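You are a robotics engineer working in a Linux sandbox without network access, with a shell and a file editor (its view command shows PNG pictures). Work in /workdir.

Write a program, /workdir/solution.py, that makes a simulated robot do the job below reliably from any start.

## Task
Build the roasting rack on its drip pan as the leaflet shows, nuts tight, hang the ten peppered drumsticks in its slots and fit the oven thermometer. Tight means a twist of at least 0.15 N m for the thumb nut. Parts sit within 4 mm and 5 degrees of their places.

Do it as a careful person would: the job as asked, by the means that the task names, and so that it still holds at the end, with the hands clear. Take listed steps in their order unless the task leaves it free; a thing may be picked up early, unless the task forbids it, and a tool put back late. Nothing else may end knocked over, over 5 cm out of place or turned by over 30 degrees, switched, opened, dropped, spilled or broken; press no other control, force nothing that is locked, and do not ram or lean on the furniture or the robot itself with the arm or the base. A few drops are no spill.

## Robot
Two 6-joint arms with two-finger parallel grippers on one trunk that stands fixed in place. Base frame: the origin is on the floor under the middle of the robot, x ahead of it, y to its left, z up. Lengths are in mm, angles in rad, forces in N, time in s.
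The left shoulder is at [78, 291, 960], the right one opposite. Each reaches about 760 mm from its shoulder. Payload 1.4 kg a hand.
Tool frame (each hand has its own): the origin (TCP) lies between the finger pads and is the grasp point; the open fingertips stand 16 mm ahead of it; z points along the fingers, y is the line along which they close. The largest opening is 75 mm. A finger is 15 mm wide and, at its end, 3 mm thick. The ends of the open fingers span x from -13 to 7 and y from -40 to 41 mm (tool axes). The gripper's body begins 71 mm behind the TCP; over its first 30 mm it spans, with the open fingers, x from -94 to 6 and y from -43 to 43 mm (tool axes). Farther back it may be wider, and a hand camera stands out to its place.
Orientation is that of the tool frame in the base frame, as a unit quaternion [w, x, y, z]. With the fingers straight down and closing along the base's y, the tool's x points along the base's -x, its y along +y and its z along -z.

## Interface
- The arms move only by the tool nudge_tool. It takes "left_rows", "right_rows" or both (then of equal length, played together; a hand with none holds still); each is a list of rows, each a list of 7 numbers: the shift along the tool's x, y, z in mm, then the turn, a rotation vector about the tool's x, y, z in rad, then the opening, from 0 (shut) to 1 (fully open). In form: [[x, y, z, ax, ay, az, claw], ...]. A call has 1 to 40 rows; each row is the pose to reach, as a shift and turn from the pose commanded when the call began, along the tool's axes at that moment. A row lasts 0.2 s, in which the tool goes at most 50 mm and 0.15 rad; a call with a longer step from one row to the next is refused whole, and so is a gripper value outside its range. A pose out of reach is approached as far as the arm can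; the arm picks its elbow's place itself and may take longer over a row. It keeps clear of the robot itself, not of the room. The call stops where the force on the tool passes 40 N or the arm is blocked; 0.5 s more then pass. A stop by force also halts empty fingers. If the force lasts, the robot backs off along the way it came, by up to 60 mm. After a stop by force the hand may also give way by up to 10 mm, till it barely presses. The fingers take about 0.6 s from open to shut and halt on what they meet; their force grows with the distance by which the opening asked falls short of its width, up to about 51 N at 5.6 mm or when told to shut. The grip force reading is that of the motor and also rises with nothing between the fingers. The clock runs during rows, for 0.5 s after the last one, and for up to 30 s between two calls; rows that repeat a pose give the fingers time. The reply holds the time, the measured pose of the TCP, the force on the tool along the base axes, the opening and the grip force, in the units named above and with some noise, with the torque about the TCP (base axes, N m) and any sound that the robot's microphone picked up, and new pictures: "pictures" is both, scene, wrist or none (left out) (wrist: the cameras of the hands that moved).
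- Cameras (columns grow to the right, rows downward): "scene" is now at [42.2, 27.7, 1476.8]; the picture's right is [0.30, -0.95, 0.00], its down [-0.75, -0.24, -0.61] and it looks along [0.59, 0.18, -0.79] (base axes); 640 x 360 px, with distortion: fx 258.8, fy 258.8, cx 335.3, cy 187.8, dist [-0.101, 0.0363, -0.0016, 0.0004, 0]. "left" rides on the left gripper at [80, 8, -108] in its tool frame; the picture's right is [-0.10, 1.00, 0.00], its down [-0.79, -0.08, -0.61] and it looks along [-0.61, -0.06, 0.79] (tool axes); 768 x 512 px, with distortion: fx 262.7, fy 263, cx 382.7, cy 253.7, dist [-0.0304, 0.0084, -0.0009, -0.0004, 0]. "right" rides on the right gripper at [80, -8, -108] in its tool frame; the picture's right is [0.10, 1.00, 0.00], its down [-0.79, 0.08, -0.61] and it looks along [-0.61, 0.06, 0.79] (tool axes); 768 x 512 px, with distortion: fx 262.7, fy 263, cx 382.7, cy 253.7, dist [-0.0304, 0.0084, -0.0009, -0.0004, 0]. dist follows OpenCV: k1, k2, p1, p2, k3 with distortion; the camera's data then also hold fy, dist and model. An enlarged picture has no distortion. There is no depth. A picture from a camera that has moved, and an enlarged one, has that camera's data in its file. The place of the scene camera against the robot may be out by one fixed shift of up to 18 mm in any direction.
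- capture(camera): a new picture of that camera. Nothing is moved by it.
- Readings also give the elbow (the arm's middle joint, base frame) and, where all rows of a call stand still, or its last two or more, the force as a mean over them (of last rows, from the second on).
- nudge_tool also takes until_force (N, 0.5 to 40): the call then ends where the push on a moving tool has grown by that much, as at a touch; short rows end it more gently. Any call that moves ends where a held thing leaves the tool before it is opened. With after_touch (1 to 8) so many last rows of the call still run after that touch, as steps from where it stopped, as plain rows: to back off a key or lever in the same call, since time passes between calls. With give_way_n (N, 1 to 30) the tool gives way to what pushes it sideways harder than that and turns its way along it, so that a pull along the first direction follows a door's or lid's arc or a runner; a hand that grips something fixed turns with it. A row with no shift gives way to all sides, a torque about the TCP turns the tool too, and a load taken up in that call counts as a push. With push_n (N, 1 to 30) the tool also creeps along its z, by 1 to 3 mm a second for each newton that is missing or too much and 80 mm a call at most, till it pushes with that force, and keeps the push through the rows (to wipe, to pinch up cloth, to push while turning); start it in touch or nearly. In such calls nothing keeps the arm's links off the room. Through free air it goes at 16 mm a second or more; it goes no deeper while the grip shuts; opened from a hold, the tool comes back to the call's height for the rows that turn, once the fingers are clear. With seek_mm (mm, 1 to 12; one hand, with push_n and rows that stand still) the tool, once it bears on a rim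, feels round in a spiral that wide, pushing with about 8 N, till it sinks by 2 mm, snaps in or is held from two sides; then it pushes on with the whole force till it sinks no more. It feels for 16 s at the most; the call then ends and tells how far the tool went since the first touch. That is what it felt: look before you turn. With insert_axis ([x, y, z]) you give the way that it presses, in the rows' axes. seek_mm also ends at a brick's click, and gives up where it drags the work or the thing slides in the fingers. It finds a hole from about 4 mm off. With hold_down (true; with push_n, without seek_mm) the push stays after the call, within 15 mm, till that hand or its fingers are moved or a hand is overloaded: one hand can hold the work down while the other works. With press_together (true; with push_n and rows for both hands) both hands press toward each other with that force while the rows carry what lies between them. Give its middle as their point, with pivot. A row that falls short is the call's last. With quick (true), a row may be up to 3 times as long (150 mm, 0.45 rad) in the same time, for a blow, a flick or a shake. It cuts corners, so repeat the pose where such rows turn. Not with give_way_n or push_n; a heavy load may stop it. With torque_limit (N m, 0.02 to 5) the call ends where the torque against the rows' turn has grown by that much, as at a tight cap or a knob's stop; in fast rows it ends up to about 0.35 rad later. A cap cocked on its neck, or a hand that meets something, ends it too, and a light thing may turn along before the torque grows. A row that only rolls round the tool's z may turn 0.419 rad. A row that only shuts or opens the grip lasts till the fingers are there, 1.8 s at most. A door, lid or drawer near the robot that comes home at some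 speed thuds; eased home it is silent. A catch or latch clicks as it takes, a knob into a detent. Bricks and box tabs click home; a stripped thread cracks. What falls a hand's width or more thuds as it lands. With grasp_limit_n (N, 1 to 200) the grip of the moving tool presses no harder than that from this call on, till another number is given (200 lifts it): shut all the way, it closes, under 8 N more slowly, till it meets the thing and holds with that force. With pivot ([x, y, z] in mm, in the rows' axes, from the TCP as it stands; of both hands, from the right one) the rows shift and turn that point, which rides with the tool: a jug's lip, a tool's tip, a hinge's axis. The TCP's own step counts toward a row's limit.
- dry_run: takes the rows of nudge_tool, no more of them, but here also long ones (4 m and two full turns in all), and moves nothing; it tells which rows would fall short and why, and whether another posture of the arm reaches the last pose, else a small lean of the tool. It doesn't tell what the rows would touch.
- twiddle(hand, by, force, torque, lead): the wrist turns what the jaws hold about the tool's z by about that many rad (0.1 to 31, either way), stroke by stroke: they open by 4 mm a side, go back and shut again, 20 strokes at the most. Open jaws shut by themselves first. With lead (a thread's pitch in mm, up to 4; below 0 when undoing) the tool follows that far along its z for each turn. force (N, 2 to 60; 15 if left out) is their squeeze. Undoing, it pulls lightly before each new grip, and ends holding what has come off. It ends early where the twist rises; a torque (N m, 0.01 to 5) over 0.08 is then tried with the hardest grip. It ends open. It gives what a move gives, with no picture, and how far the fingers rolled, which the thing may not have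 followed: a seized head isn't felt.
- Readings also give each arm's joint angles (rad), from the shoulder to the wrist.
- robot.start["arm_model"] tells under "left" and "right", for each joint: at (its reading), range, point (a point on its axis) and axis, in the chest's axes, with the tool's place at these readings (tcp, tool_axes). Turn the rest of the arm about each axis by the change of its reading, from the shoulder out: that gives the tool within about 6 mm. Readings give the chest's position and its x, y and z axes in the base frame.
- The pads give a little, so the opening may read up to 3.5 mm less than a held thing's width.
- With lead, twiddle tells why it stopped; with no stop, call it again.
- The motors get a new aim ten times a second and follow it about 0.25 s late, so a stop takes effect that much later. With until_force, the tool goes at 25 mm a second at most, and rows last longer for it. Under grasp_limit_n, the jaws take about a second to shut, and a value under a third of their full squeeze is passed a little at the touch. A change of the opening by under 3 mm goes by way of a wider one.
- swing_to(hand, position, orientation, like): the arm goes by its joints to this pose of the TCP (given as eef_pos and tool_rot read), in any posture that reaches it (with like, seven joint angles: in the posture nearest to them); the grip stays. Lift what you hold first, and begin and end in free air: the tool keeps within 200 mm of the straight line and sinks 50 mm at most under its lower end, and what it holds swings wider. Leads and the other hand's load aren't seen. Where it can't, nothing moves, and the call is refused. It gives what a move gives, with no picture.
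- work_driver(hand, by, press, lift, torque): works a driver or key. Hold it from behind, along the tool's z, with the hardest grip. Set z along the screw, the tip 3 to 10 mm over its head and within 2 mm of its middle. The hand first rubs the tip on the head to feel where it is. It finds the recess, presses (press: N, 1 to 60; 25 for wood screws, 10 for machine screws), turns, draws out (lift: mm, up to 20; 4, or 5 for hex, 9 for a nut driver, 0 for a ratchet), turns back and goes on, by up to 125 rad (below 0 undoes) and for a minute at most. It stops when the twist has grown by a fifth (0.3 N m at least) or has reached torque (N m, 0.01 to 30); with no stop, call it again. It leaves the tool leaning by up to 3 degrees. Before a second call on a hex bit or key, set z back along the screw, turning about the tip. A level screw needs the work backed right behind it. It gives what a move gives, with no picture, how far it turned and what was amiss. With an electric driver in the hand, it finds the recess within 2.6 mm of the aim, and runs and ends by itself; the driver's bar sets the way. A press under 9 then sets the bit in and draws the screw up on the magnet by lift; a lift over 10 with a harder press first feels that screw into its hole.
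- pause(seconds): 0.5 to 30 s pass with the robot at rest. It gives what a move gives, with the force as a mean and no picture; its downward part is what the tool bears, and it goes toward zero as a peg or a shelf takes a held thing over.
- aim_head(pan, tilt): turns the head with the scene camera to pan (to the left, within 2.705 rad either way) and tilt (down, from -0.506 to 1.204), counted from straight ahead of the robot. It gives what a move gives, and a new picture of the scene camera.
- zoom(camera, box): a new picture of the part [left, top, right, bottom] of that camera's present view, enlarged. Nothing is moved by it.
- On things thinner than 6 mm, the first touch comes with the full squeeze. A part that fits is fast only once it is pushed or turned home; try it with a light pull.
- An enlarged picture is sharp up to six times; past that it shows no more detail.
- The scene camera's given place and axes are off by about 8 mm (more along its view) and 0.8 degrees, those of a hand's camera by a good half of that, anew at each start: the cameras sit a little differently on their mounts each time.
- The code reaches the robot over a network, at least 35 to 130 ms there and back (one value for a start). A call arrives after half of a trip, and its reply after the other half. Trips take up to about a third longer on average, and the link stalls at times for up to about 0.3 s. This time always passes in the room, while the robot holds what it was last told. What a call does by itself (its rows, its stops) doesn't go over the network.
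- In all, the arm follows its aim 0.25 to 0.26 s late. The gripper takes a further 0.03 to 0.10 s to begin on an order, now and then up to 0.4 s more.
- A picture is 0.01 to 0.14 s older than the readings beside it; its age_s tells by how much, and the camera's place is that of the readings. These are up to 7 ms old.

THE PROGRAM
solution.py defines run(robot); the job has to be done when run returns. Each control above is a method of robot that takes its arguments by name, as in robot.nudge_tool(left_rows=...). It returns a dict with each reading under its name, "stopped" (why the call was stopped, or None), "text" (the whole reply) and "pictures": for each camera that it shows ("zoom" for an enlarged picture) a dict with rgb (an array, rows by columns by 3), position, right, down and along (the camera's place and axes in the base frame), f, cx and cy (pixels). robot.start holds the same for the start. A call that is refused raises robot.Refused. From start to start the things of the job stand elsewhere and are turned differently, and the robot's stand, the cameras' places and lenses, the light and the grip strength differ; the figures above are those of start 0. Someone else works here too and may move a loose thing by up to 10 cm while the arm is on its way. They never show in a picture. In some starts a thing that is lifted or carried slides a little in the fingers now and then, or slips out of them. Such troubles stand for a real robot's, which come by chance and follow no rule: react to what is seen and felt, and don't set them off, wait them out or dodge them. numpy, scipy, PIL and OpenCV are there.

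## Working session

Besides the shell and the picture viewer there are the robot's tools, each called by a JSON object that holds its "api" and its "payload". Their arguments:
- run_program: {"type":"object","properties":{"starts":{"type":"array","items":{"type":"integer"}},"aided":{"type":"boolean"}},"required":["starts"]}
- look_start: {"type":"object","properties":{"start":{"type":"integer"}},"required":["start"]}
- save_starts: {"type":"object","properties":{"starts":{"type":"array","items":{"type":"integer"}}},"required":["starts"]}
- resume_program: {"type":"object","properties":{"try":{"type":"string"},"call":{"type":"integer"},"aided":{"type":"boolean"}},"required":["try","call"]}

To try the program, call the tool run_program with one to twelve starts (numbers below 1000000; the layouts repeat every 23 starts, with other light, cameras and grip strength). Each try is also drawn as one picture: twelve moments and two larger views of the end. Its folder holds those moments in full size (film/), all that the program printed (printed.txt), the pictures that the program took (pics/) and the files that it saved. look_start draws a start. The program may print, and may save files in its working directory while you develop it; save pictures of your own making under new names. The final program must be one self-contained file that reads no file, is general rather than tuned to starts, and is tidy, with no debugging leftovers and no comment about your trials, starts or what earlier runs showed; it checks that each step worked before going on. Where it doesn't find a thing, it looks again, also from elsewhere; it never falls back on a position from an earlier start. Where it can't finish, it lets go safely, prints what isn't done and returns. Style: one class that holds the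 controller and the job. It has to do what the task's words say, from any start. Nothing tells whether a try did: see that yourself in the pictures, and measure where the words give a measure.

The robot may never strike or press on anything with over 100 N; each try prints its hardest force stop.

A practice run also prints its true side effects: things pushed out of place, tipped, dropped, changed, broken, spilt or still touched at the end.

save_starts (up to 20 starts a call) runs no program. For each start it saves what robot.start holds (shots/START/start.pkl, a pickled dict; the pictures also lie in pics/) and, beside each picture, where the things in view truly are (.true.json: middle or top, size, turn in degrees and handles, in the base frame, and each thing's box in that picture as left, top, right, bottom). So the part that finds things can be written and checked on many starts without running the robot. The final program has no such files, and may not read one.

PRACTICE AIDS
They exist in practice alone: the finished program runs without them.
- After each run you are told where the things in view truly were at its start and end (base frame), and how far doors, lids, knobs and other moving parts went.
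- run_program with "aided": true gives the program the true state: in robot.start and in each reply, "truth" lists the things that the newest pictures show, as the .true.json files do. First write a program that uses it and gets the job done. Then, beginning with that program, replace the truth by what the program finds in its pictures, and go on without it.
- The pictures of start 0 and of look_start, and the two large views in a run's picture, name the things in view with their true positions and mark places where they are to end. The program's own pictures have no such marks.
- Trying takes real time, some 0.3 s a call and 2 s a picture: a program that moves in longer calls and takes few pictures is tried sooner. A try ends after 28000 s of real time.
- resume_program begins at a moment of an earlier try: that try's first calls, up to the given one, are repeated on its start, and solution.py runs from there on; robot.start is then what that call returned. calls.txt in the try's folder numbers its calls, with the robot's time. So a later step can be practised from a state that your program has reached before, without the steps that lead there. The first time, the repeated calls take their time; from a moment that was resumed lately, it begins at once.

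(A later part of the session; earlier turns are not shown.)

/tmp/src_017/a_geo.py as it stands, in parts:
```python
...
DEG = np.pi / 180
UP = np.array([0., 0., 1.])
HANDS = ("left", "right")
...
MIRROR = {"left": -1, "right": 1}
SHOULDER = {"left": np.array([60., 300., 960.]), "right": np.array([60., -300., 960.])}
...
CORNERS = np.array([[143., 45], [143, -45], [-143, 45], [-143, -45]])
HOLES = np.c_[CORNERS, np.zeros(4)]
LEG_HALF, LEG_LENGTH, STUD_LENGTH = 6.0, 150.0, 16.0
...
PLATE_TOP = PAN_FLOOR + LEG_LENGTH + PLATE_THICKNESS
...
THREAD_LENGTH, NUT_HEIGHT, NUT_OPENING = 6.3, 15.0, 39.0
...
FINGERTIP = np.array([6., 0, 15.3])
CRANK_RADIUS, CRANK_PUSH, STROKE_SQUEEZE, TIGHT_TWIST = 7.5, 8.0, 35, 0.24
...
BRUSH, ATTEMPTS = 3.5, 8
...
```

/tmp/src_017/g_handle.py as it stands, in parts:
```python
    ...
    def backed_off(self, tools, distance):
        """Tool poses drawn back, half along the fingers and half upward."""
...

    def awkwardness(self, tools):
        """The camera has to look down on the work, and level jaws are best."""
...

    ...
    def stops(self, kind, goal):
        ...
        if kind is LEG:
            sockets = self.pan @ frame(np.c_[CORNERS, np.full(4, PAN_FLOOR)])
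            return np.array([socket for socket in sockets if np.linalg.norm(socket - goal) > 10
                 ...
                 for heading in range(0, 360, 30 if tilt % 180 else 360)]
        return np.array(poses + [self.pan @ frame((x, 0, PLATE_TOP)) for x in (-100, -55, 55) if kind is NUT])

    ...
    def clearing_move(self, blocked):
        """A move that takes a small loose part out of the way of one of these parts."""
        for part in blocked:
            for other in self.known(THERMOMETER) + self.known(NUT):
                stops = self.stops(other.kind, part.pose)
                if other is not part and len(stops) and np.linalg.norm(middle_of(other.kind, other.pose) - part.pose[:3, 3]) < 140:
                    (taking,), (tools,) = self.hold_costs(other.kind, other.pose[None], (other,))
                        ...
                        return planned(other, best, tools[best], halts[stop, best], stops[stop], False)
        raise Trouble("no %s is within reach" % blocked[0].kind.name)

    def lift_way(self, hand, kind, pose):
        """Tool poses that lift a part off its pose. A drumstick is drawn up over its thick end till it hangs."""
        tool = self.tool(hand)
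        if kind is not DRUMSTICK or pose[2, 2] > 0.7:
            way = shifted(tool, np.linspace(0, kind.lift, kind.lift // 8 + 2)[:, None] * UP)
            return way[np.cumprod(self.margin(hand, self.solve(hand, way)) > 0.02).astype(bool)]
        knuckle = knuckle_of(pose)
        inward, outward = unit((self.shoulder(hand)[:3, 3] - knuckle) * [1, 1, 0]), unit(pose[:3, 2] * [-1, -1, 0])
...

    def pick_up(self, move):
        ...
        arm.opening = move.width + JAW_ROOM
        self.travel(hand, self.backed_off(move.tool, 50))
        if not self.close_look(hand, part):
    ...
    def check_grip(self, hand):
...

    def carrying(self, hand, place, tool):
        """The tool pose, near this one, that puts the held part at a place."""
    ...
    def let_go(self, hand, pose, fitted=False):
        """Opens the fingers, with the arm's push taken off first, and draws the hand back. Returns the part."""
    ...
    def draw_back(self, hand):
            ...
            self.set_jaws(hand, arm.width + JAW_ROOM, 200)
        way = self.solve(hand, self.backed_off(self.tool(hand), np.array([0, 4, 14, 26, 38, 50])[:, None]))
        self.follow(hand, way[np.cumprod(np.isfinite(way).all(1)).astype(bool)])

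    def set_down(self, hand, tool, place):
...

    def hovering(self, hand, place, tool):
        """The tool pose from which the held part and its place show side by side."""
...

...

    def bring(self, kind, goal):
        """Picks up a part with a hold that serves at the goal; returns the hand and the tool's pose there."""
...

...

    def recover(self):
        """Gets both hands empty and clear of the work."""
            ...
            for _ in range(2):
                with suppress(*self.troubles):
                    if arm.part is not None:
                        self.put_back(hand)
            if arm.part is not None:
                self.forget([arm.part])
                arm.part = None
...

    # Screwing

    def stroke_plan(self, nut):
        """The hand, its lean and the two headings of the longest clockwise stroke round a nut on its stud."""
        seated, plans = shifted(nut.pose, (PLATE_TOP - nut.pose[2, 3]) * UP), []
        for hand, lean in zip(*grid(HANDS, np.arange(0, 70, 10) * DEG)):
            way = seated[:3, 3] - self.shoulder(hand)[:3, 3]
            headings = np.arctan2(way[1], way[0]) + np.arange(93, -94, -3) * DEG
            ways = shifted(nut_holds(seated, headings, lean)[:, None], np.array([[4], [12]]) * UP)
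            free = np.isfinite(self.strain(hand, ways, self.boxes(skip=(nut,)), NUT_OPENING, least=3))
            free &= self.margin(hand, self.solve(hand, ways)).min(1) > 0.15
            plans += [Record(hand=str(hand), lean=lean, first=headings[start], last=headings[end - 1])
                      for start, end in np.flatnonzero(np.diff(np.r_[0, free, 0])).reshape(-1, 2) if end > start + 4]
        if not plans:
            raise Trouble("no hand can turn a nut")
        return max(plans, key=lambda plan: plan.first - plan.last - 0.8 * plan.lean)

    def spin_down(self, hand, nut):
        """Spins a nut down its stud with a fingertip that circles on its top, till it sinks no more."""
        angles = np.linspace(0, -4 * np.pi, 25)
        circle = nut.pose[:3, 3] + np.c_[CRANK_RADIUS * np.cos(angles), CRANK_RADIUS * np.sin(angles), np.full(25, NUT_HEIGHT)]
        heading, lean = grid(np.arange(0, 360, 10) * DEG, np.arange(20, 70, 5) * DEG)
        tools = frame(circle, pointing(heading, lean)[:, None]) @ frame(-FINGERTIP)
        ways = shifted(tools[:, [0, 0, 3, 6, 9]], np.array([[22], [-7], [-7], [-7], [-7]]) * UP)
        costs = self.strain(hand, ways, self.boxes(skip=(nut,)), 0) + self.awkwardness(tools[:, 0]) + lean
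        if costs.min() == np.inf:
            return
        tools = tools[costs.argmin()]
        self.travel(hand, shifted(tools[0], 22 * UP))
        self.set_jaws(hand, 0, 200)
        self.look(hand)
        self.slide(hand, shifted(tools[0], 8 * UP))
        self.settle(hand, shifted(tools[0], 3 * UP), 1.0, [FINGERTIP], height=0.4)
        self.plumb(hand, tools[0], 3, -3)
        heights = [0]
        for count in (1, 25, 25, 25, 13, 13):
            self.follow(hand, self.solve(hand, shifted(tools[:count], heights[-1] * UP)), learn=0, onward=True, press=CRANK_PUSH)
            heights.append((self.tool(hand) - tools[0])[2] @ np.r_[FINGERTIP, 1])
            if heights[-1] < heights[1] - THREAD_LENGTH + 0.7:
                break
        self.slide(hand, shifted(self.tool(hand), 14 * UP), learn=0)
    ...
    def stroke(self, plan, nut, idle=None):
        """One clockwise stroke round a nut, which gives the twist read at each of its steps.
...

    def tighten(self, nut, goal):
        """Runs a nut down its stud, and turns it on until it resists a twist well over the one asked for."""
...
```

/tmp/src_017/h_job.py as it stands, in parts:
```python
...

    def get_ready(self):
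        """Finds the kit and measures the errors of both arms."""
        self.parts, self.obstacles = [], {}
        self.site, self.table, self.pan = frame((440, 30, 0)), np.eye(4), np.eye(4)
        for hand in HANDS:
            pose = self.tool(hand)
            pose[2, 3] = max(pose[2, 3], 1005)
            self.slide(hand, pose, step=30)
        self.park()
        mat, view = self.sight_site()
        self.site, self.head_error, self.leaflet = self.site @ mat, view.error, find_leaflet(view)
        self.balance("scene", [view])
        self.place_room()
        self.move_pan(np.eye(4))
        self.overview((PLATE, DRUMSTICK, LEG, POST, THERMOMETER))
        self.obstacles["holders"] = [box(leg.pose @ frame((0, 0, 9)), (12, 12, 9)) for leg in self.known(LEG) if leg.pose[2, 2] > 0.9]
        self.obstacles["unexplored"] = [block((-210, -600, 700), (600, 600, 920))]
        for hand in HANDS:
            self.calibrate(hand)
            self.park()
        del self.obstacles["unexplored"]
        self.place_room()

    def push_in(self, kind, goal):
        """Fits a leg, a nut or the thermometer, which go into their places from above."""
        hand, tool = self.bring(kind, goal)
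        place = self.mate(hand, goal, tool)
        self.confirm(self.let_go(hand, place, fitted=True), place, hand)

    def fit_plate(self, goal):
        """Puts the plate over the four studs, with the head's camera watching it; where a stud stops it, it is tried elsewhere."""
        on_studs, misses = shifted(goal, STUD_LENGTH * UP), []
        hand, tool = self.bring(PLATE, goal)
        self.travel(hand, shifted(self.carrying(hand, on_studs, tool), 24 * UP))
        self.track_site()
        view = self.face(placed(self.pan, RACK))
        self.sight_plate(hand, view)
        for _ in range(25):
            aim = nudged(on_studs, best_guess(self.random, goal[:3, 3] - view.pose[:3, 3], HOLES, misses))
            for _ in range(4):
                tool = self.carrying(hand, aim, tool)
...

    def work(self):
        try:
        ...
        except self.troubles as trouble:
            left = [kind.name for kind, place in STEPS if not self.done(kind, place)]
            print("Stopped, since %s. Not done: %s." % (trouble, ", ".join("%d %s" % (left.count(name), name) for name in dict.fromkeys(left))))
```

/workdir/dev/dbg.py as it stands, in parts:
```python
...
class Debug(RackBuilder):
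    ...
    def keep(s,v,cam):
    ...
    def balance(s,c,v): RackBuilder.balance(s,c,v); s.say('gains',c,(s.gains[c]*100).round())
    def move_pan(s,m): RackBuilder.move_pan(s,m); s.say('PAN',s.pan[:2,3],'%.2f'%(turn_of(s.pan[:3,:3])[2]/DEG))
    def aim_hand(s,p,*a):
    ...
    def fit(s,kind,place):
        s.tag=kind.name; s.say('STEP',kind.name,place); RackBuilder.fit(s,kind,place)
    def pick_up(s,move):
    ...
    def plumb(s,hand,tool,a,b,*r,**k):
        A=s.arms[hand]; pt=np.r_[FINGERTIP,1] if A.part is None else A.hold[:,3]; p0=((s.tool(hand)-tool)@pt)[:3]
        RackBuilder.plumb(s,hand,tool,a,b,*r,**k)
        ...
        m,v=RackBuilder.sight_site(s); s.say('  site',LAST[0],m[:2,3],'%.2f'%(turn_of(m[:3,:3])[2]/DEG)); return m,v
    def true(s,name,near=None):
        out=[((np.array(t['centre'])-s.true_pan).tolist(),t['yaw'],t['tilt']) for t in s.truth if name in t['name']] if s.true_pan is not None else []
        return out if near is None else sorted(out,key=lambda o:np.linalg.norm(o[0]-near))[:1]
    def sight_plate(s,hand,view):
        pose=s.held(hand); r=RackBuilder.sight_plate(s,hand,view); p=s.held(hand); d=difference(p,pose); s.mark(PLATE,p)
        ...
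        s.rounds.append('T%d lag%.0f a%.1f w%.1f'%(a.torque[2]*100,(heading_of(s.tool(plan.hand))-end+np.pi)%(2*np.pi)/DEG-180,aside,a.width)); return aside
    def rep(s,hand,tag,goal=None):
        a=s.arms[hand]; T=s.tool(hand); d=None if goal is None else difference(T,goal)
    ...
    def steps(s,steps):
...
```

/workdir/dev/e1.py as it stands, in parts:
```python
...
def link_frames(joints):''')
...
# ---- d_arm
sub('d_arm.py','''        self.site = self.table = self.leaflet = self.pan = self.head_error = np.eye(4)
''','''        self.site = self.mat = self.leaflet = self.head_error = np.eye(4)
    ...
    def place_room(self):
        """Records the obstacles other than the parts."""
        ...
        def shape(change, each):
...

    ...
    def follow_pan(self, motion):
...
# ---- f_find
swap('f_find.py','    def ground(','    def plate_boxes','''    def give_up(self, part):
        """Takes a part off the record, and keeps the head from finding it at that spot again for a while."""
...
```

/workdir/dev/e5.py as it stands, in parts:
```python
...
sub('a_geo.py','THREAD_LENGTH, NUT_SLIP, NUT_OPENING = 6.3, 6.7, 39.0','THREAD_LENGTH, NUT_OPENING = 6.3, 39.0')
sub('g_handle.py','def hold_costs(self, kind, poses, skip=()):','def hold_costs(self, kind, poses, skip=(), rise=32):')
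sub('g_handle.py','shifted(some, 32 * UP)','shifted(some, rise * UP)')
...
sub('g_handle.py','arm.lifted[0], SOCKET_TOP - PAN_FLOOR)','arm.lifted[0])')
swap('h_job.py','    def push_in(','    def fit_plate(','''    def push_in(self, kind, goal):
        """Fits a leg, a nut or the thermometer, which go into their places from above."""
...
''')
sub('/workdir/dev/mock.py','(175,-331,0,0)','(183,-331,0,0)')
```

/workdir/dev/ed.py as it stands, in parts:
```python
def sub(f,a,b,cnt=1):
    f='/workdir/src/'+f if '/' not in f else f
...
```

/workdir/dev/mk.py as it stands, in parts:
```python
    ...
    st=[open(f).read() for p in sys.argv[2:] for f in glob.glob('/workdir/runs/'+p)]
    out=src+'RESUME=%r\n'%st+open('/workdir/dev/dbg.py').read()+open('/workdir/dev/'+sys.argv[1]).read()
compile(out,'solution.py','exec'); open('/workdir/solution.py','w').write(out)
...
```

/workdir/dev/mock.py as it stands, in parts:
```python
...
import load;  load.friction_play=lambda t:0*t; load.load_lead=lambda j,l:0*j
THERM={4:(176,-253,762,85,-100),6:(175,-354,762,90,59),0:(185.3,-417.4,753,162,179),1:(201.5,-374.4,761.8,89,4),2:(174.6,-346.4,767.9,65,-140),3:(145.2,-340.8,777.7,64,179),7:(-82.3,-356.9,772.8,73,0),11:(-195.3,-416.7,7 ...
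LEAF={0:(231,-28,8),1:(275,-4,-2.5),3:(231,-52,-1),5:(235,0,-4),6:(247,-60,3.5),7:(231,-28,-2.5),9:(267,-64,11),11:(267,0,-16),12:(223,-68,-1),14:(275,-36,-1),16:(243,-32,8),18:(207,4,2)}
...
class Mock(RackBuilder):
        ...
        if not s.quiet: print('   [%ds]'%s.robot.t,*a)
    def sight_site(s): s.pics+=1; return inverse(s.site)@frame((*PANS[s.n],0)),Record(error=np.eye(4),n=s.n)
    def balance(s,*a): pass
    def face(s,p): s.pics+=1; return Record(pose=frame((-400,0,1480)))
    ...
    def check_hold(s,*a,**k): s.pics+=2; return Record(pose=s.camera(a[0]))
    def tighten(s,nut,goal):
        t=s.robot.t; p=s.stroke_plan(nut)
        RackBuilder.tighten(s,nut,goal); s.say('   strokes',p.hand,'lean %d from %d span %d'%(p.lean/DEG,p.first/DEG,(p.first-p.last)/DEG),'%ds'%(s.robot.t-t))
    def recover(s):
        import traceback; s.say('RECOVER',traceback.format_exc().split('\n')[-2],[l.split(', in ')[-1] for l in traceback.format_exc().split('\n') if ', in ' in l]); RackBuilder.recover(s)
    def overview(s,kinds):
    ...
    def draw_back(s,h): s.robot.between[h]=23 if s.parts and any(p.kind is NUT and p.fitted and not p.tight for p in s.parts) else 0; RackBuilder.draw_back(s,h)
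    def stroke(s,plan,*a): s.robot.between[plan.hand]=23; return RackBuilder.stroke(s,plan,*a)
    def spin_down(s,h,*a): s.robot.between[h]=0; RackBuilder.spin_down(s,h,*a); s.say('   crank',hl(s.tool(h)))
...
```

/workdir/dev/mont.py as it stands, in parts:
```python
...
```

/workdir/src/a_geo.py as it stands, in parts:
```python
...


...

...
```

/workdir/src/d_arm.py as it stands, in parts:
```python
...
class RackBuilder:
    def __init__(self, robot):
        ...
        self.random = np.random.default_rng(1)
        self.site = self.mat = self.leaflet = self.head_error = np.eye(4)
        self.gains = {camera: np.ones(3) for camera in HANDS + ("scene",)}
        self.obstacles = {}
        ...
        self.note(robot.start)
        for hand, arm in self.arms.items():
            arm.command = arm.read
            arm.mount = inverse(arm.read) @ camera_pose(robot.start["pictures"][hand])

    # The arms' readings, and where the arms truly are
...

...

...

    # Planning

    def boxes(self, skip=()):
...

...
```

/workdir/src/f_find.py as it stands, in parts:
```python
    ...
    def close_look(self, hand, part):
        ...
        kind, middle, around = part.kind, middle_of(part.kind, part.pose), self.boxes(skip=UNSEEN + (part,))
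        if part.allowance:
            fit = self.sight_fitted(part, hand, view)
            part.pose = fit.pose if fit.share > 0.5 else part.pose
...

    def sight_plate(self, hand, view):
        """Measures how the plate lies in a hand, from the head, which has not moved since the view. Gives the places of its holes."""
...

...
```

```bash
cd /workdir/dev; cat > e2.py <<'E'
from ed import *
sub('f_find.py','        if part.allowance:\n','        if kind is DRUMSTICK and part.pose[2, 2] > 0.7:\n')
sub('g_handle.py','''    def awkwardness''','''    def standing_off(self, hand, tool):
        """The tool pose drawn back so far that the hand is well clear of everything, if it can be."""
        tools = self.backed_off(tool, np.array([[50], [65], [80], [95]]))
        joints, gaps = self.solve(hand, tools), np.full(len(tools), -np.inf)
        reached = self.margin(hand, joints) > 0.04
        if reached.any():
            gaps[reached] = self.clearance(hand, joints[reached], self.boxes(), self.arms[hand].opening)
        return tools[np.argmax(np.minimum(gaps, 14))]

    def awkwardness''')
sub('g_handle.py','sockets = self.pan @ frame(','sockets = frame(')
sub('g_handle.py','[self.pan @ frame((x, 0, PLATE_TOP))','[frame((x, 0, PLATE_TOP))')
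sub('g_handle.py','''        raise Trouble("no %s is within reach" % blocked[0].kind.name)
''','''        for part in blocked:
            self.give_up(part)
        raise Trouble("no %s is within reach" % blocked[0].kind.name)
''')
sub('g_handle.py','self.travel(hand, self.backed_off(move.tool, 50))','self.travel(hand, self.standing_off(hand, move.tool))')
sub('g_handle.py','''        way = self.solve(hand, self.backed_off(self.tool(hand), np.array([0, 4, 14, 26, 38, 50])[:, None]))
        self.follow(hand, way[np.cumprod(np.isfinite(way).all(1)).astype(bool)])
''','''        tool = self.tool(hand)
        length = np.linalg.norm(self.standing_off(hand, tool) - tool)
        self.follow(hand, self.reachable(hand, self.backed_off(tool, np.r_[0, 4, np.arange(14, length, 14), length][:, None])))
''')
sub('g_handle.py','''            way = shifted(tool, np.linspace(0, kind.lift, kind.lift // 8 + 2)[:, None] * UP)
            return way[np.cumprod(self.margin(hand, self.solve(hand, way)) > 0.02).astype(bool)]
''','''            return self.reachable(hand, shifted(tool, np.linspace(0, kind.lift, kind.lift // 8 + 2)[:, None] * UP))
''')
sub('g_handle.py','self.follow(hand, self.reachable(hand, self.backed_off(tool, np.r_[0, 4, np.arange(14, length, 14), length][:, None])))',
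 '''way = self.backed_off(tool, np.r_[0, 4, np.arange(14, length, 14), length][:, None])
        self.follow(hand, self.solve(hand, self.reachable(hand, way)))''')
sub('d_arm.py','''    # Planning
''','''    def reachable(self, hand, way):
        """A way from where the tool is, as far as the arm can follow it."""
        margins = self.margin(hand, self.solve(hand, way))
        return way[np.cumprod(margins >= min(0.02, margins[0])).astype(bool)]

    # Planning
''')
swap('g_handle.py','    def hovering','    def bring','''    def hovering(self, hand, place, tool, variety):
        """A tool pose from which the held part and its place show side by side."""
        kind, tool = self.arms[hand].part.kind, self.carrying(hand, place, tool)
        inward, across = -unit(place[:3, 3] * [1, 1, 0]), unit(tool[:3, 1] * [1, 1, 0])
        aside = np.copysign(26, across @ inward) * across + 20 * (inward - across * (across @ inward))
        share, gap = grid((0, 0.5, 1) if kind is LEG else (0,), np.linspace(8, kind.hover, 6))
        tools = shifted(tool, share[:, None] * aside + (kind.depth + gap[:, None]) * UP)
        joints = self.solve(hand, tools)
        free = self.margin(hand, joints) > 0.03
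        free[free] = self.clearance(hand, joints[free], self.boxes(), self.arms[hand].width) > 3
        return tools[np.argmax(free * (gap + 30 * share + variety * self.random.random(len(gap))))]

    def sink(self, hand, tool, depth):
        """From just over the mouth, lowers the held part as long as it gives way. If it is stopped early, it is lifted out again."""
        arm = self.arms[hand]
        place = tool @ arm.hold
        levels = [depth + 4, *np.linspace(depth - 7, -6, int(depth / 22) + 2)]
        for start, end, step, lag in zip(levels, levels[1:], (2.5, 5, 5, 5, 5), (3.6, 9, 9, 9, 9)):
            self.plumb(hand, tool, start, end, step)
            self.check_grip(hand)
            height = (self.held(hand) - place)[2, 3]
            if height > end + lag:
                break
        sunk = height < depth / 2
        if sunk and arm.part.kind is NUT:
            self.check_hold(hand)
            *aside, height = (self.held(hand) - place)[:3, 3]
            sunk = height < 0.6 * depth and np.hypot(*aside) < 3.2
        if not sunk:
            self.plumb(hand, tool, end, depth + 7, 7)
        return sunk

    def mate(self, hand, place, tool):
        """Lowers the held part into or over its place; where it is stopped at the mouth, it is lifted and tried elsewhere."""
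        arm, depth, misses = self.arms[hand], self.arms[hand].part.kind.depth, []
        for attempt in range(7):
            self.travel(hand, self.hovering(hand, place, tool, 20 * attempt))
            tip = arm.hold[:3, 3]
            view = self.check_hold(hand)
            misses = misses if np.linalg.norm(arm.hold[:3, 3] - tip) < 2 else []
            seat = self.sight_mouth(hand, view, place)
            self.glide(hand, shifted(self.carrying(hand, seat, tool), (depth + 9) * UP))
            for _ in range(4):
                guess = best_guess(self.random, seat[:3, 3] - view.pose[:3, 3], np.zeros((1, 3)), misses)
                tool = self.carrying(hand, nudged(seat, guess), tool)
                self.settle(hand, shifted(tool, (depth + 4) * UP), 0.6, [arm.hold[:3, 3]], height=0.25)
                misses.append([(self.held(hand) - seat)[:2, 3]])
                if self.sink(hand, tool, depth):
                    return
        raise Trouble("a %s does not go into its place" % arm.part.kind.name)

''')
sub('g_handle.py','''        for hand, arm in self.arms.items():
            for _ in range(2):
''','''        for hand, arm in self.arms.items():
            arm.spurned.append(arm.aim)
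            for _ in range(2):
''')
sub('g_handle.py','''        with suppress(*self.troubles):
            self.park()
''','''        with suppress(*self.troubles):
            self.park()
            if "pan" in self.obstacles and "unexplored" not in self.obstacles:
                self.survey(RACK)
''')
swap('g_handle.py','    # Screwing',None,'''    # Screwing

    def stroke_plan(self, nut, seat):
        """The hand, its lean and the two headings of the longest clockwise stroke round a nut on its stud."""
        plans = []
        for hand, lean in zip(*grid(HANDS, np.arange(0, 70, 10) * DEG)):
            way = seat[:3, 3] - self.shoulder(hand)[:3, 3]
            headings = np.arctan2(way[1], way[0]) + np.arange(93, -94, -3) * DEG
            ways = shifted(nut_holds(seat, headings, lean)[:, None], np.array([[4], [12]]) * UP)
            free = np.isfinite(self.strain(hand, ways, self.boxes(skip=(nut,)), NUT_OPENING, least=3))
            free &= self.margin(hand, self.solve(hand, ways)).min(1) > 0.12
            plans += [Record(hand=str(hand), seat=seat, lean=lean, first=headings[start], last=headings[end - 1])
                      for start, end in np.flatnonzero(np.diff(np.r_[0, free, 0])).reshape(-1, 2) if end > start + 5]
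        if not plans:
            raise Trouble("no hand can turn a nut")
        return max(plans, key=lambda plan: plan.first - plan.last - 0.8 * plan.lean)

    def go_round(self, plan, start, end, step, **options):
        """Swings the tool round a nut from one heading to another."""
        headings = start + (end - start) * eased(int(abs(end - start) / step) + 1)
        self.follow(plan.hand, self.solve(plan.hand, nut_holds(plan.seat, headings, plan.lean)), **options)

    def check_nut_grip(self, hand):
        if not 18 < self.arms[hand].width < 28:
            raise Trouble("the fingers miss a nut")

    def run_down(self, plan, angle):
        """Turns a nut on by about this angle, in quick strokes with a grip that slips once the nut is seated."""
        step = 0.24 if plan.lean else 0.4
        for _ in range(int(angle / (plan.first - plan.last - 0.08)) + 1):
            self.go_round(plan, plan.first, plan.last, step, learn=0, quick=True, opening=0, grasp_limit_n=RUNNING_SQUEEZE)
            self.check_nut_grip(plan.hand)
            self.go_round(plan, plan.last, plan.first, step, quick=True, opening=NUT_OPENING, grasp_limit_n=200)

    def test_stroke(self, plan, idle=None):
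        """A slow stroke, which gives the twist read at each of its steps.

        Without the twists of an idle stroke it is idle itself; with them it grips, and ends once the nut resists."""
        hand, twists = plan.hand, []
        headings = np.linspace(plan.first, max(plan.last, plan.first - 1.2), 4)
        self.settle(hand, nut_holds(plan.seat, plan.first, plan.lean), 1.5, tries=2)
        if idle is not None:
            self.set_jaws(hand, 0, TESTING_SQUEEZE)
            self.check_nut_grip(hand)
        for k, (start, end) in enumerate(zip(headings, headings[1:])):
            self.go_round(plan, start, end, 0.13, learn=0)
            twists.append(self.arms[hand].torque[2])
            if idle is not None and twists[k] > idle[k] + TIGHT_TWIST:
                break
        self.go_round(plan, end, plan.first, 0.24, quick=True, opening=NUT_OPENING, grasp_limit_n=200)
        return np.array(twists)

    def tighten(self, nut, seat):
        """Runs a nut down its stud, and turns it on until it resists a twist well over the one asked for."""
        plan = self.stroke_plan(nut, seat)
        hand, start = plan.hand, nut_holds(seat, plan.first, plan.lean)
        self.park(but=hand)
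        self.arms[hand].opening = NUT_OPENING
        self.travel(hand, self.backed_off(start, 32))
        self.look(hand)
        self.slide(hand, shifted(start, 6 * UP), step=8)
        idle = self.test_stroke(plan)
        for turns in (max(0, nut.pose[2, 3] - PLATE_TOP) / THREAD_PITCH + 0.3, 1, 1, 1, 1):
            self.run_down(plan, 2 * np.pi * turns)
            twists = self.test_stroke(plan, idle)
            nut.pose, nut.tight = seat, twists[-1] > idle[len(twists) - 1] + TIGHT_TWIST
            if nut.tight:
                break
        self.draw_back(hand)
        height = self.confirm(nut, seat).pose[2, 3] - PLATE_TOP
        if height > 3 or not nut.tight:
            # A nut that is still high and turns freely has not caught the thread, and is put on anew.
            nut.pose, nut.fitted, nut.tight = shifted(seat, height * UP), nut.tight or height < 4.5, False
            raise Trouble("a nut does not come tight")
''')
# ---- h_job
swap('h_job.py','    def get_ready','    def work','''    def get_ready(self):
        """Finds the kit and measures the errors of both arms."""
        self.parts, self.holders, self.obstacles = [], [], {}
        for hand in HANDS:
            pose = self.tool(hand)
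            pose[2, 3] = max(pose[2, 3], 1005)
            self.slide(hand, pose, step=30)
        self.park()
        self.find_site()
        self.place_room()
        self.overview((PLATE, DRUMSTICK, LEG, POST, THERMOMETER))
        self.holders = [inverse(self.mat) @ leg.pose for leg in self.known(LEG) if leg.pose[2, 2] > 0.9]
        self.obstacles["unexplored"] = [block((-210, -600, 700), (600, 600, 920))]
        for hand in HANDS:
            self.calibrate(hand)
            self.park()
        del self.obstacles["unexplored"]
        self.place_room()

    def push_in(self, kind, goal):
        """Fits a leg, a nut or the thermometer, which go into their places from above."""
        hand, tool = self.bring(kind, goal)
        self.mate(hand, goal, tool)
        self.confirm(self.let_go(hand, goal, fitted=True), goal)

    def fit_plate(self, goal):
        """Puts the plate over the four studs, with the head's camera watching it; where a stud stops it, it is tried elsewhere."""
        on_studs, misses = shifted(goal, STUD_LENGTH * UP), []
        hand, tool = self.bring(PLATE, goal)
        self.travel(hand, shifted(self.carrying(hand, on_studs, tool), 24 * UP))
        view = self.face(RACK)
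        self.sight_plate(hand, view)
        for _ in range(25):
            aim = nudged(on_studs, best_guess(self.random, goal[:3, 3] - view.pose[:3, 3], HOLES, misses))
            for _ in range(4):
                tool = self.carrying(hand, aim, tool)
                self.settle(hand, shifted(tool, 5 * UP), 0, tries=1)
                holes = self.sight_plate(hand, view)
                if np.linalg.norm((holes - placed(aim, HOLES) - 5 * UP) * [1, 1, 0.2], axis=1).max() < 0.75:
                    break
            misses.append((holes - placed(on_studs, HOLES))[:, :2])
            self.plumb(hand, tool, 5, -10)
            if self.sight_plate(hand, view)[:, 2].max() < on_studs[2, 3] - 5:
                self.plumb(hand, tool, -10, -STUD_LENGTH - 6, step=4)
                self.confirm(self.let_go(hand, goal, fitted=True), goal)
                self.forget(self.known(THERMOMETER))
                return
            self.plumb(hand, tool, -10, 14, step=5)
        raise Trouble("the plate does not go over the studs")

    def hang_drumstick(self, goal):
        """Slides a drumstick's shank into its slot from the side, lets it swing straight, and sets its knuckle down on the plate."""
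        hand, tool = self.bring(DRUMSTICK, goal)
        arm, outward = self.arms[hand], np.array([0, np.sign(goal[1, 3]), 0])
        if np.linalg.norm(self.held(hand)[:3, 3] - goal[:3, 3]) < 35:
            tool = self.carrying(hand, goal, self.tool(hand))
        else:
            self.glide(hand, shifted(self.carrying(hand, goal, tool), 62 * outward + 10 * UP))
            self.check_hold(hand)
            tool = self.carrying(hand, goal, tool)
            self.slide(hand, shifted(tool, 36 * outward + 10 * UP), step=8)
        self.slide(hand, shifted(tool, 8 * UP), step=6)
        for squeeze in (LOOSE_SQUEEZE, LOOSE_SQUEEZE, DRUMSTICK.squeeze):
            self.set_jaws(hand, 0, squeeze)
        self.check_hold(hand)
        # A drumstick that still hangs askew comes to rest over its shank.
        tool = shifted(self.carrying(hand, goal, tool), 12 * (tool @ arm.hold)[:3, 2] * [1, 1, 0])
        self.settle(hand, shifted(tool, 1.5 * UP), 1.0, [knuckle_of(arm.hold)], height=0.5)
        self.check_grip(hand)
        self.confirm(self.let_go(hand, frame(goal[:3, 3], spin(2, heading_of(tool))), fitted=True), goal)

    def done(self, kind, goal):
        part = self.occupant(kind, goal)
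        return part is not None and (kind is not NUT or part.tight)

    def fit(self, kind, goal):
        """Does one step of the leaflet."""
        if kind in (PLATE, DRUMSTICK, THERMOMETER) and self.missing(kind):
            self.reclaim(kind, goal)
        if not self.occupant(kind, goal):
            self.find((NUT, THERMOMETER) if kind is NUT else (kind,))
            if kind is PLATE:
                self.fit_plate(goal)
            elif kind is DRUMSTICK:
                self.hang_drumstick(goal)
            else:
                self.push_in(kind, shifted(goal, THREAD_LENGTH * UP) if kind is NUT else goal)
        if kind is NUT:
            self.tighten(self.occupant(NUT, goal), goal)

    def inspect(self):
        """Looks over the finished rack; a part that is not in its place goes off the record of what is done."""
        for kind, goal in STEPS[len(CORNERS):]:
            self.confirm(self.occupant(kind, goal), goal)
        self.park()

    def insist(self, step, *arguments):
        """Does a step, and after a trouble clears the hands and does it again."""
        for arm in self.arms.values():
            arm.spurned = []
        for attempts_left in reversed(range(ATTEMPTS)):
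            try:
                return step(*arguments)
            except self.troubles:
                self.recover()
                if not attempts_left:
                    raise

    def complete(self):
        for kind, goal in STEPS:
            if not self.done(kind, goal):
                self.insist(self.fit, kind, goal)

''')
sub('h_job.py','for kind, place in STEPS if not self.done(kind, place)','for kind, goal in STEPS if not self.done(kind, goal)')
sub('d_arm.py','        self.site = self.mat = self.leaflet = self.head_error = np.eye(4)\n','        self.site = self.mat = self.leaflet = self.head_error = np.eye(4)\n')
# ---- debug
D='/workdir/dev/dbg.py'
sub(D,"""    def move_pan(s,m): RackBuilder.move_pan(s,m); s.say('PAN',s.pan[:2,3],'%.2f'%(turn_of(s.pan[:3,:3])[2]/DEG))""",
"""    def follow_pan(s,m): RackBuilder.follow_pan(s,m); p=inverse(s.mat); s.say('PAN',m[:2,3],'%.2f'%(turn_of(m[:3,:3])[2]/DEG),'total',p[:2,3],'%.2f'%(turn_of(p[:3,:3])[2]/DEG))
    def face(s,p): return s.keep(RackBuilder.face(s,p),'scene')
    def reclaim(s,k,g): s.say('  reclaim?'); RackBuilder.reclaim(s,k,g)""")
sub(D,"s.say('STEP',kind.name,place)","s.say('STEP',kind.name,place[:3,3])")
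sub(D,"A=s.arms[hand]; pt=np.r_[FINGERTIP,1] if A.part is None else A.hold[:,3];","A=s.arms[hand]; pt=A.hold[:,3];")
swap(D,"    def sight_site(s):","    def true(","")
swap(D,"    def true(","    def sight_plate","""    def true(s,name,near=None):
        out=[(placed(s.mat,[np.array(t['centre'])-s.true_pan])[0].round(1).tolist(),t['yaw'],t['tilt']) for t in s.truth if name in t['name']] if s.true_pan is not None else []
        return out if near is None else sorted(out,key=lambda o:np.linalg.norm(o[0]-near))[:1]
""")
swap(D,"    def stroke_plan(","    def rep(","""    def stroke_plan(s,nut,seat):
        p=RackBuilder.stroke_plan(s,nut,seat); s.say('  strokes',p.hand,'lean %d from %d span %d'%(p.lean/DEG,p.first/DEG,(p.first-p.last)/DEG)); return p
    def run_down(s,plan,angle):
        s.rounds=[]
        try: RackBuilder.run_down(s,plan,angle)
        finally: s.say('  run %.0f'%angle,' | '.join(s.rounds[::2]),'BACK',' | '.join(s.rounds[1::2][-2:]))
    def test_stroke(s,plan,idle=None):
        s.rounds=[]; r=RackBuilder.test_stroke(s,plan,idle); s.say('  test','idle' if idle is None else (r[-1]-idle[len(r)-1]).round(2),' | '.join(s.rounds[:-1])); return r
    def go_round(s,plan,start,end,step,**k):
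        RackBuilder.go_round(s,plan,start,end,step,**k); a=s.arms[plan.hand]; tool=s.tool(plan.hand)
        aside=np.linalg.norm((tool - nut_holds(plan.seat, heading_of(tool), plan.lean))[:2] @ [-2, 0, 9, 1])
        s.rounds.append('T%d l%.0f a%.0f w%.0f'%(a.torque[2]*100,(heading_of(tool)-end+np.pi)%(2*np.pi)/DEG-180,aside,a.width))
""")
M='/workdir/dev/mock.py'
swap(M,"    def sight_site(s)","    def balance","""    def find_site(s): s.pics+=1; s.site=frame((*PANS[s.n],0)); s.leaflet=leaf(s)
""")
swap(M,"    def tighten(","    def recover","""    def tighten(s,nut,goal):
        t=s.robot.t; p=s.stroke_plan(nut,goal)
        RackBuilder.tighten(s,nut,goal); s.say('   strokes',p.hand,'lean %d from %d span %d'%(p.lean/DEG,p.first/DEG,(p.first-p.last)/DEG),'%ds'%(s.robot.t-t))
    def reclaim(s,*a): s.pics+=3
""")
swap(M,"    def stroke(s,plan","SHOW=","""    def test_stroke(s,plan,*a): s.robot.between[plan.hand]=23; return RackBuilder.test_stroke(s,plan,*a)
""")
sub(M,"THERM={4:(176,-253,762,85,-100),","THERM={4:(90,-335,772,90,-100),")
sub(M,"16:(302.4,-422.6,762,87,-17),","16:(303,-428,763,73,-13),")
E
python e2.py; export OMP_NUM_THREADS=1; (python mock.py 1 > /tmp/m1.txt 2>&1 &  python mock.py 10 > /tmp/m2.txt 2>&1; wait); cat /tmp/m1.txt /tmp/m2.txt | grep -v "pick .* drumstick" | cut -c1-170
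```

```text
1 (440, 30)
   [228s] pick right nut [ -85 -493  750] t0 y0 at 10.0 h-30 l0 r0 -> [ -90. -300.  750.] t0 h0 l0 r0
   [248s] pick left nut [ -90 -300  760] t0 y0 at 10.0 h-45 l40 r0 -> [143.  45. 913.] t0 h-30 l40 r0
   [525s]    strokes left lean 40 from 18 span 83 237s
   [525s] pick right nut [  82 -337  760] t0 y0 at 10.0 h0 l40 r0 -> [143. -45. 913.] t0 h29 l40 r0
   [802s]    strokes right lean 50 from 73 span 78 244s
   [802s] pick right nut [ -19 -474  750] t0 y0 at 10.0 h-15 l20 r0 -> [-143.   45.  913.] t0 h59 l20 r0
   [989s]    strokes left lean 0 from 49 span 186 153s
   [989s] pick right nut [ 136 -315  760] t0 y0 at 10.0 h45 l20 r0 -> [-143.  -45.  913.] t0 h45 l20 r0
   [1176s]    strokes left lean 0 from 39 span 186 154s
   [1540s] pick right thermometer [ 202 -374  762] t89 y4 at 45.0 h4 l21 r0 -> [-155.  180.  750.] t72 h59 l38 r0
   [1568s] pick left thermometer [-120  240  773] t72 y59 at 74.0 h59 l-31 r0 -> [  0.   0. 866.] t0 h-30 l40 r0
The rack is built, with its nuts tight, the drumsticks hung and the thermometer fitted.
   sim 1615s calls 639 pics 255 cpu 49s {'leg': 5, 'plate': 1, 'nut': 5, 'drumstick': 10, 'thermometer': 2}
10 (490, -20)
   [216s] pick right nut [-176 -448  750] t0 y0 at 10.0 h14 l50 r0 -> [143.  45. 913.] t0 h29 l50 r0
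   [559s]    strokes left lean 50 from 1 span 54 307s
   [559s] pick right nut [ -42 -491  750] t0 y0 at 10.0 h-15 l50 r0 -> [143. -45. 913.] t0 h14 l50 r0
   [869s]    strokes right lean 50 from 58 span 63 278s
   [869s] pick right nut [  85 -395  760] t0 y0 at 10.0 h29 l29 r0 -> [-143.   45.  913.] t0 h45 l29 r0
   [1057s]    strokes left lean 0 from 49 span 186 154s
   [1057s] pick right nut [ 190 -420  750] t0 y0 at 10.0 h14 l40 r0 -> [-143.  -45.  913.] t0 h45 l40 r0
   [1249s]    strokes right lean 0 from 132 span 186 160s
   [1621s] pick right thermometer [ 291 -450  747] t180 y-26 at 8.0 h-10 l70 r0 -> [ -84. -303.  772.] t90 h-60 l-19 r0
   [1647s] pick right thermometer [-120 -240  772] t90 y119 at 74.0 h-60 l40 r0 -> [  0.   0. 866.] t0 h-90 l-50 r0
The rack is built, with its nuts tight, the drumsticks hung and the thermometer fitted.
   sim 1685s calls 681 pics 252 cpu 57s {'leg': 5, 'plate': 1, 'nut': 4, 'drumstick': 10, 'thermometer': 2}
```

```bash
cd /workdir/dev; export OMP_NUM_THREADS=1; grep -h CHECKPOINT ../runs/017_start{23,30,40}/log.txt; n=$(grep -h "CHECKPOINT plate" ../runs/017_start23/log.txt | awk '{print $NF}'); sed -n "$((n-5)),$((n+2))p" ../runs/017_start23/calls.txt | cut -c1-110; ls ../runs/017_start23/pics | awk -F_ -v n=$n '$1>n-8 && $1<n+3' | tr '\n' ' '; cat ../runs/017_start23/pics/006_scene.json | cut -c1-500 | tr -d ' \n'; grep -n "PAN\|STEP plate" ../runs/017_start31/log.txt | head
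```

```text
[208 407s] CHECKPOINT plate 208
[811 1598s] CHECKPOINT all 811
[320 638s] CHECKPOINT plate 320
[780 1520s] CHECKPOINT all 780
[210 392s] CHECKPOINT plate 210
[803 1566s] CHECKPOINT all 803
203 399.8 s nudge_tool
204 404.1 s nudge_tool
205 405.3 s aim_head
206 405.4 s zoom
207 405.7 s zoom
208 406.9 s pause
209 408.2 s aim_head
210 410.6 s aim_head
209_right.json 209_right.png 210_zoom.json 210_zoom.png {"position":[38.8,-0.1,1468.6],"right":[-0.0007,-1.0,0.0],"down":[-0.8428,0.0006,-0.5382],"along":[0.5382,-0.0004,-0.8428],"f":247.8,"cx":335.3,"cy":187.8,"fy":247.9,"dist":[-0.101,0.0363,-0.0016,0.0004,0],"model":"radial","age_s":0.107}5:[5 11s] PAN [0. 0.] 0.00
150:[268 511s] STEP plate (0, 0, 907.0)
199:[357 644s] STEP plate (0, 0, 907.0)
225:[403 715s] STEP plate (0, 0, 907.0)
```

```bash
cd /workdir/dev; export OMP_NUM_THREADS=1; cat >> load.py <<'E'
def PICS(run):
    import os
    from PIL import Image
    d=f'/workdir/runs/{run}/'; fs=sorted((f for f in os.listdir(d+'pics') if f.endswith('.png') and not f.startswith('000')),key=lambda f:int(f.split('_')[0]))
    calls=[l.split() for l in open(d+'calls.txt') if l.split()[-1] in('aim_head','zoom','capture')]
    assert len(fs)==len(calls),(len(fs),len(calls))
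    idx={int(c[0]):f for c,f in zip(calls,fs)}
    def get(n):
        p=json.load(open(d+'pics/'+idx[n][:-4]+'.json')); p['rgb']=np.array(Image.open(d+'pics/'+idx[n]).convert('RGB')); return p
    return idx,get
E
cat > t53.py <<'E'
from load import *
import re
class R:
    class Refused(Exception): pass
    def aim_head(s,**k): return {'pictures':{'scene':s.wide}}
    def zoom(s,**k): return {'pictures':{'zoom':s.z}}
rs=np.random.default_rng(0)
for run in ('017_start23','017_start30','017_start40'):
  idx,get=PICS(run); log=open(f'/workdir/runs/{run}/log.txt').read()
  for cp in ('plate','all'):
    n=int(re.search(r'CHECKPOINT %s (\d+)'%cp,log).group(1)); w=min(k for k in idx if k>n-(6 if cp=='plate' else 0) and 'scene' in idx[k] and 'zoom' in idx.get(k+1,''))
    for m in ((0,0,0),(3,-2,0.5),(8,5,2),(-15,20,-4),(50,-70,8),(-90,10,0)):
        b=CP(run,cp); b.robot=R(); b.robot.wide=get(w); b.robot.z=get(w+1); b.holders=[]
        b.mat=np.eye(4); b.site=b.site@b.pan; b.mat=inverse(b.pan); b.head_error=inverse(b.pan)@b.head_error@b.pan
        for p in b.parts: p.pose=inverse(b.pan)@p.pose
        for h,a in b.arms.items(): a.read=a.command=shifted(link_frames(np.array([-MIRROR[h]*1.1,-0.1,1.55,1.1,0,0]))[-1],SHOULDER[h])
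        S=b.site.copy(); M=frame((*m[:2],0),spin(2,m[2]*DEG)); b.head_error=inverse(M)@b.head_error; b.follow_pan(M)
        t=time.time()
        try: b.survey(RACK); r=''
        except Trouble as e: r='T'
        d=difference(inverse(S)@b.site,np.eye(4)); print(run[-2:],cp,m,'->',d[:2].round(1),round(d[5]/DEG,2),r,'%.1fs'%(time.time()-t),end=' | ')
    print()
E
python t53.py
```

```text
23 plate (0, 0, 0) -> [-0.  0.] -0.0  0.4s | 23 plate (3, -2, 0.5) -> [ 0.1 -1.4] 0.04  0.3s | 23 plate (8, 5, 2) -> [-0.6 -1.2] -0.11 T 0.4s | 23 plate (-15, 20, -4) -> [-0.5 -1.2] -0.07 T 0.3s | 23 plate (50, -70, 8) -> [-0.6 -1. ] -0.07 T 0.4s | 23 plate (-90, 10, 0) -> [-0.5 -1.3] -0.03 T 0.4s | 
23 all (0, 0, 0) -> [-0.  0.] -0.0  0.4s | 23 all (3, -2, 0.5) -> [ 1.3 -1.6] -0.07  0.4s | 23 all (8, 5, 2) -> [3.1 3.6] 1.59  0.4s | 23 all (-15, 20, -4) -> [ 0.9 -1.9] -0.28 T 0.4s | 23 all (50, -70, 8) -> [ 1.  -1.9] -0.25 T 0.4s | 23 all (-90, 10, 0) -> [ 0.9 -1.9] -0.2 T 0.4s | 
30 plate (0, 0, 0) -> [0. 0.] -0.0  0.5s | 30 plate (3, -2, 0.5) -> [ 0.2 -0.6] 0.07  0.5s | 30 plate (8, 5, 2) -> [1.6 1.9] 0.73  0.5s | 30 plate (-15, 20, -4) -> [-0.4 -0.6] -0.08 T 0.5s | 30 plate (50, -70, 8) -> [-0.3 -0.4] -0.11 T 0.6s | 30 plate (-90, 10, 0) -> [-0.5 -0.8] -0.05 T 0.4s | 
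30 all (0, 0, 0) -> [0. 0.] -0.0  0.4s | 30 all (3, -2, 0.5) -> [ 1.1 -1.3] -0.21  0.4s | 30 all (8, 5, 2) -> [ 0.9 -0.7] -0.3 T 0.5s | 30 all (-15, 20, -4) -> [ 0.8 -1.3] -0.44 T 0.4s | 30 all (50, -70, 8) -> [ 0.9 -1.3] -0.38 T 0.5s | 30 all (-90, 10, 0) -> [ 0.8 -1.3] -0.37 T 0.4s | 
40 plate (0, 0, 0) -> [0. 0.] -0.0  0.4s | 40 plate (3, -2, 0.5) -> [-0.1 -0.9] 0.13  0.4s | 40 plate (8, 5, 2) -> [1.9 1.2] 0.72  0.4s | 40 plate (-15, 20, -4) -> [-0.9 -0.7] 0.1 T 0.4s | 40 plate (50, -70, 8) -> [-1.  -0.5] 0.18 T 0.3s | 40 plate (-90, 10, 0) -> [-1.1 -0.7] 0.09 T 0.5s | 
40 all (0, 0, 0) -> [0. 0.] 0.0  0.4s | 40 all (3, -2, 0.5) -> [ 0.7 -1.8] -0.13  0.4s | 40 all (8, 5, 2) -> [-0.  -1.9] -0.28 T 0.4s | 40 all (-15, 20, -4) -> [-0.  -1.8] -0.17 T 0.4s | 40 all (50, -70, 8) -> [ 0.  -1.8] -0.22 T 0.4s | 40 all (-90, 10, 0) -> [ 0.1 -1.9] -0.21 T 0.4s | 
```

```bash
cd /workdir/dev; export OMP_NUM_THREADS=1; cat > t54.py <<'E'
from load import *
for run in ('017_start23','017_start30','017_start40'):
    idx,get=PICS(run); out={'scene':[],'left':[],'right':[]}
    for k in idx:
        cam=idx[k].split('_')[1][:-4]
        if cam!='zoom' and 'zoom' in idx.get(k+1,'') and len(out[cam])<8:
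            w=make_view(get(k),np.eye(4)); z=make_view(get(k+1),np.eye(4)); r=z.focal/w.focal
            if r<1.7: continue
            M=np.c_[r*np.eye(2),z.centre-r*w.centre]
            a=cv2.warpAffine(w.image,M,z.image.shape[1::-1],flags=cv2.INTER_CUBIC).mean(2).astype(np.float32); b=cv2.GaussianBlur(z.image.mean(2).astype(np.float32),(0,0),0.6*r)
            W=np.eye(2,3,dtype=np.float32); cv2.findTransformECC(a[20:-20,20:-20],b[20:-20,20:-20],W,cv2.MOTION_TRANSLATION)
            out[cam].append((round(r,1),)+tuple((W[:,2]/r).astype(float).round(2).tolist()))
    for c in out: print(run[-2:],c,out[c])
E
python t54.py
```

```text
Traceback (most recent call last):
  File "/workdir/dev/t54.py", line 11, in <module>
    W=np.eye(2,3,dtype=np.float32); cv2.findTransformECC(a[20:-20,20:-20],b[20:-20,20:-20],W,cv2.MOTION_TRANSLATION)
                                    ~~~~~~~~~~~~~~~~~~~~^^^^^^^^^^^^^^^^^^^^^^^^^^^^^^^^^^^^^^^^^^^^^^^^^^^^^^^^^^^^
cv2.error: OpenCV(4.12.0) /io/opencv/modules/video/src/ecc.cpp:589: error: (-7:Iterations do not converge) The algorithm stopped before its convergence. The correlation is going to be minimized. Images may be uncorrelated or non-overlapped in function 'findTransformECC'
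```

```bash
cd /workdir/dev; export OMP_NUM_THREADS=1; python - <<'E'
from ed import *
sub('/workdir/dev/t54.py',"W=np.eye(2,3,dtype=np.float32); cv2.findTransformECC(a[20:-20,20:-20],b[20:-20,20:-20],W,cv2.MOTION_TRANSLATION)","""W=np.eye(2,3,dtype=np.float32)
            try: W=cv2.findTransformECC(a[20:-20,20:-20].copy(),b[20:-20,20:-20].copy(),W,cv2.MOTION_TRANSLATION)[1]
            except cv2.error: continue""")
E
python t54.py
```

```text
23 scene [(2.6, 0.3, 0.21), (3.2, 0.47, 0.32), (2.6, 0.26, 0.21), (2.6, 0.27, 0.21), (2.6, 0.35, 0.25), (2.6, 0.36, 0.25), (2.6, 0.29, 0.22), (2.6, 0.35, 0.27)]
23 left [(1.8, 0.2, 0.16), (1.8, 0.14, 1.14), (2.1, 0.24, 0.2), (2.2, 0.17, -0.11), (4.9, 0.25, 0.27), (5.0, 0.3, 0.26), (4.9, 0.26, 0.25), (4.9, 0.3, 0.29)]
23 right [(2.5, 0.19, 0.2), (2.1, 0.16, 0.22), (2.1, 0.28, 0.09), (2.5, 0.29, 0.19), (2.6, 0.33, 0.19), (4.9, 0.28, 0.16)]
30 scene [(2.1, 0.2, 0.21), (2.5, 0.29, 0.21), (2.1, 0.21, 0.15), (2.1, 0.23, 0.18), (2.1, 0.23, 0.19), (2.1, 0.22, 0.19), (2.3, 4.47, -13.3), (2.1, 0.23, 0.2)]
30 left [(1.7, 0.4, -0.42), (2.0, 0.23, 0.2), (2.0, 0.28, 0.11), (4.9, 0.31, 0.38), (5.0, 0.34, 0.36), (5.0, 0.29, 0.23), (2.6, 0.18, 0.22), (2.9, 0.14, 0.19)]
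30 right [(2.4, 0.22, 0.15), (2.0, 0.18, 0.15), (2.1, 0.27, 0.12), (2.4, 0.28, 0.19), (2.6, 0.3, 0.23), (4.9, 0.14, 0.48), (3.2, 0.24, 0.32), (2.6, 0.2, 0.46)]
40 scene [(2.5, 0.27, 0.2), (3.2, 0.31, 0.26), (2.5, 0.25, 0.22), (2.5, 0.3, 0.23), (2.5, 0.27, 0.24), (2.5, 0.27, 0.24), (2.5, 0.26, 0.26), (2.5, 0.32, 0.23)]
40 left [(1.7, 0.11, 0.1), (1.7, 0.21, 0.1), (5.0, 0.36, 0.3), (4.9, 0.37, 0.27), (2.0, 0.21, 0.19), (2.2, -0.69, -0.81), (2.3, 0.22, 0.21), (2.3, 0.16, 0.14)]
40 right [(2.5, 0.22, 0.28), (2.5, 0.25, 0.24), (2.6, 0.37, 0.26), (2.5, 0.21, 0.22), (2.6, 0.38, 0.06), (3.2, 0.32, 0.3), (3.5, 0.24, 0.1)]
```

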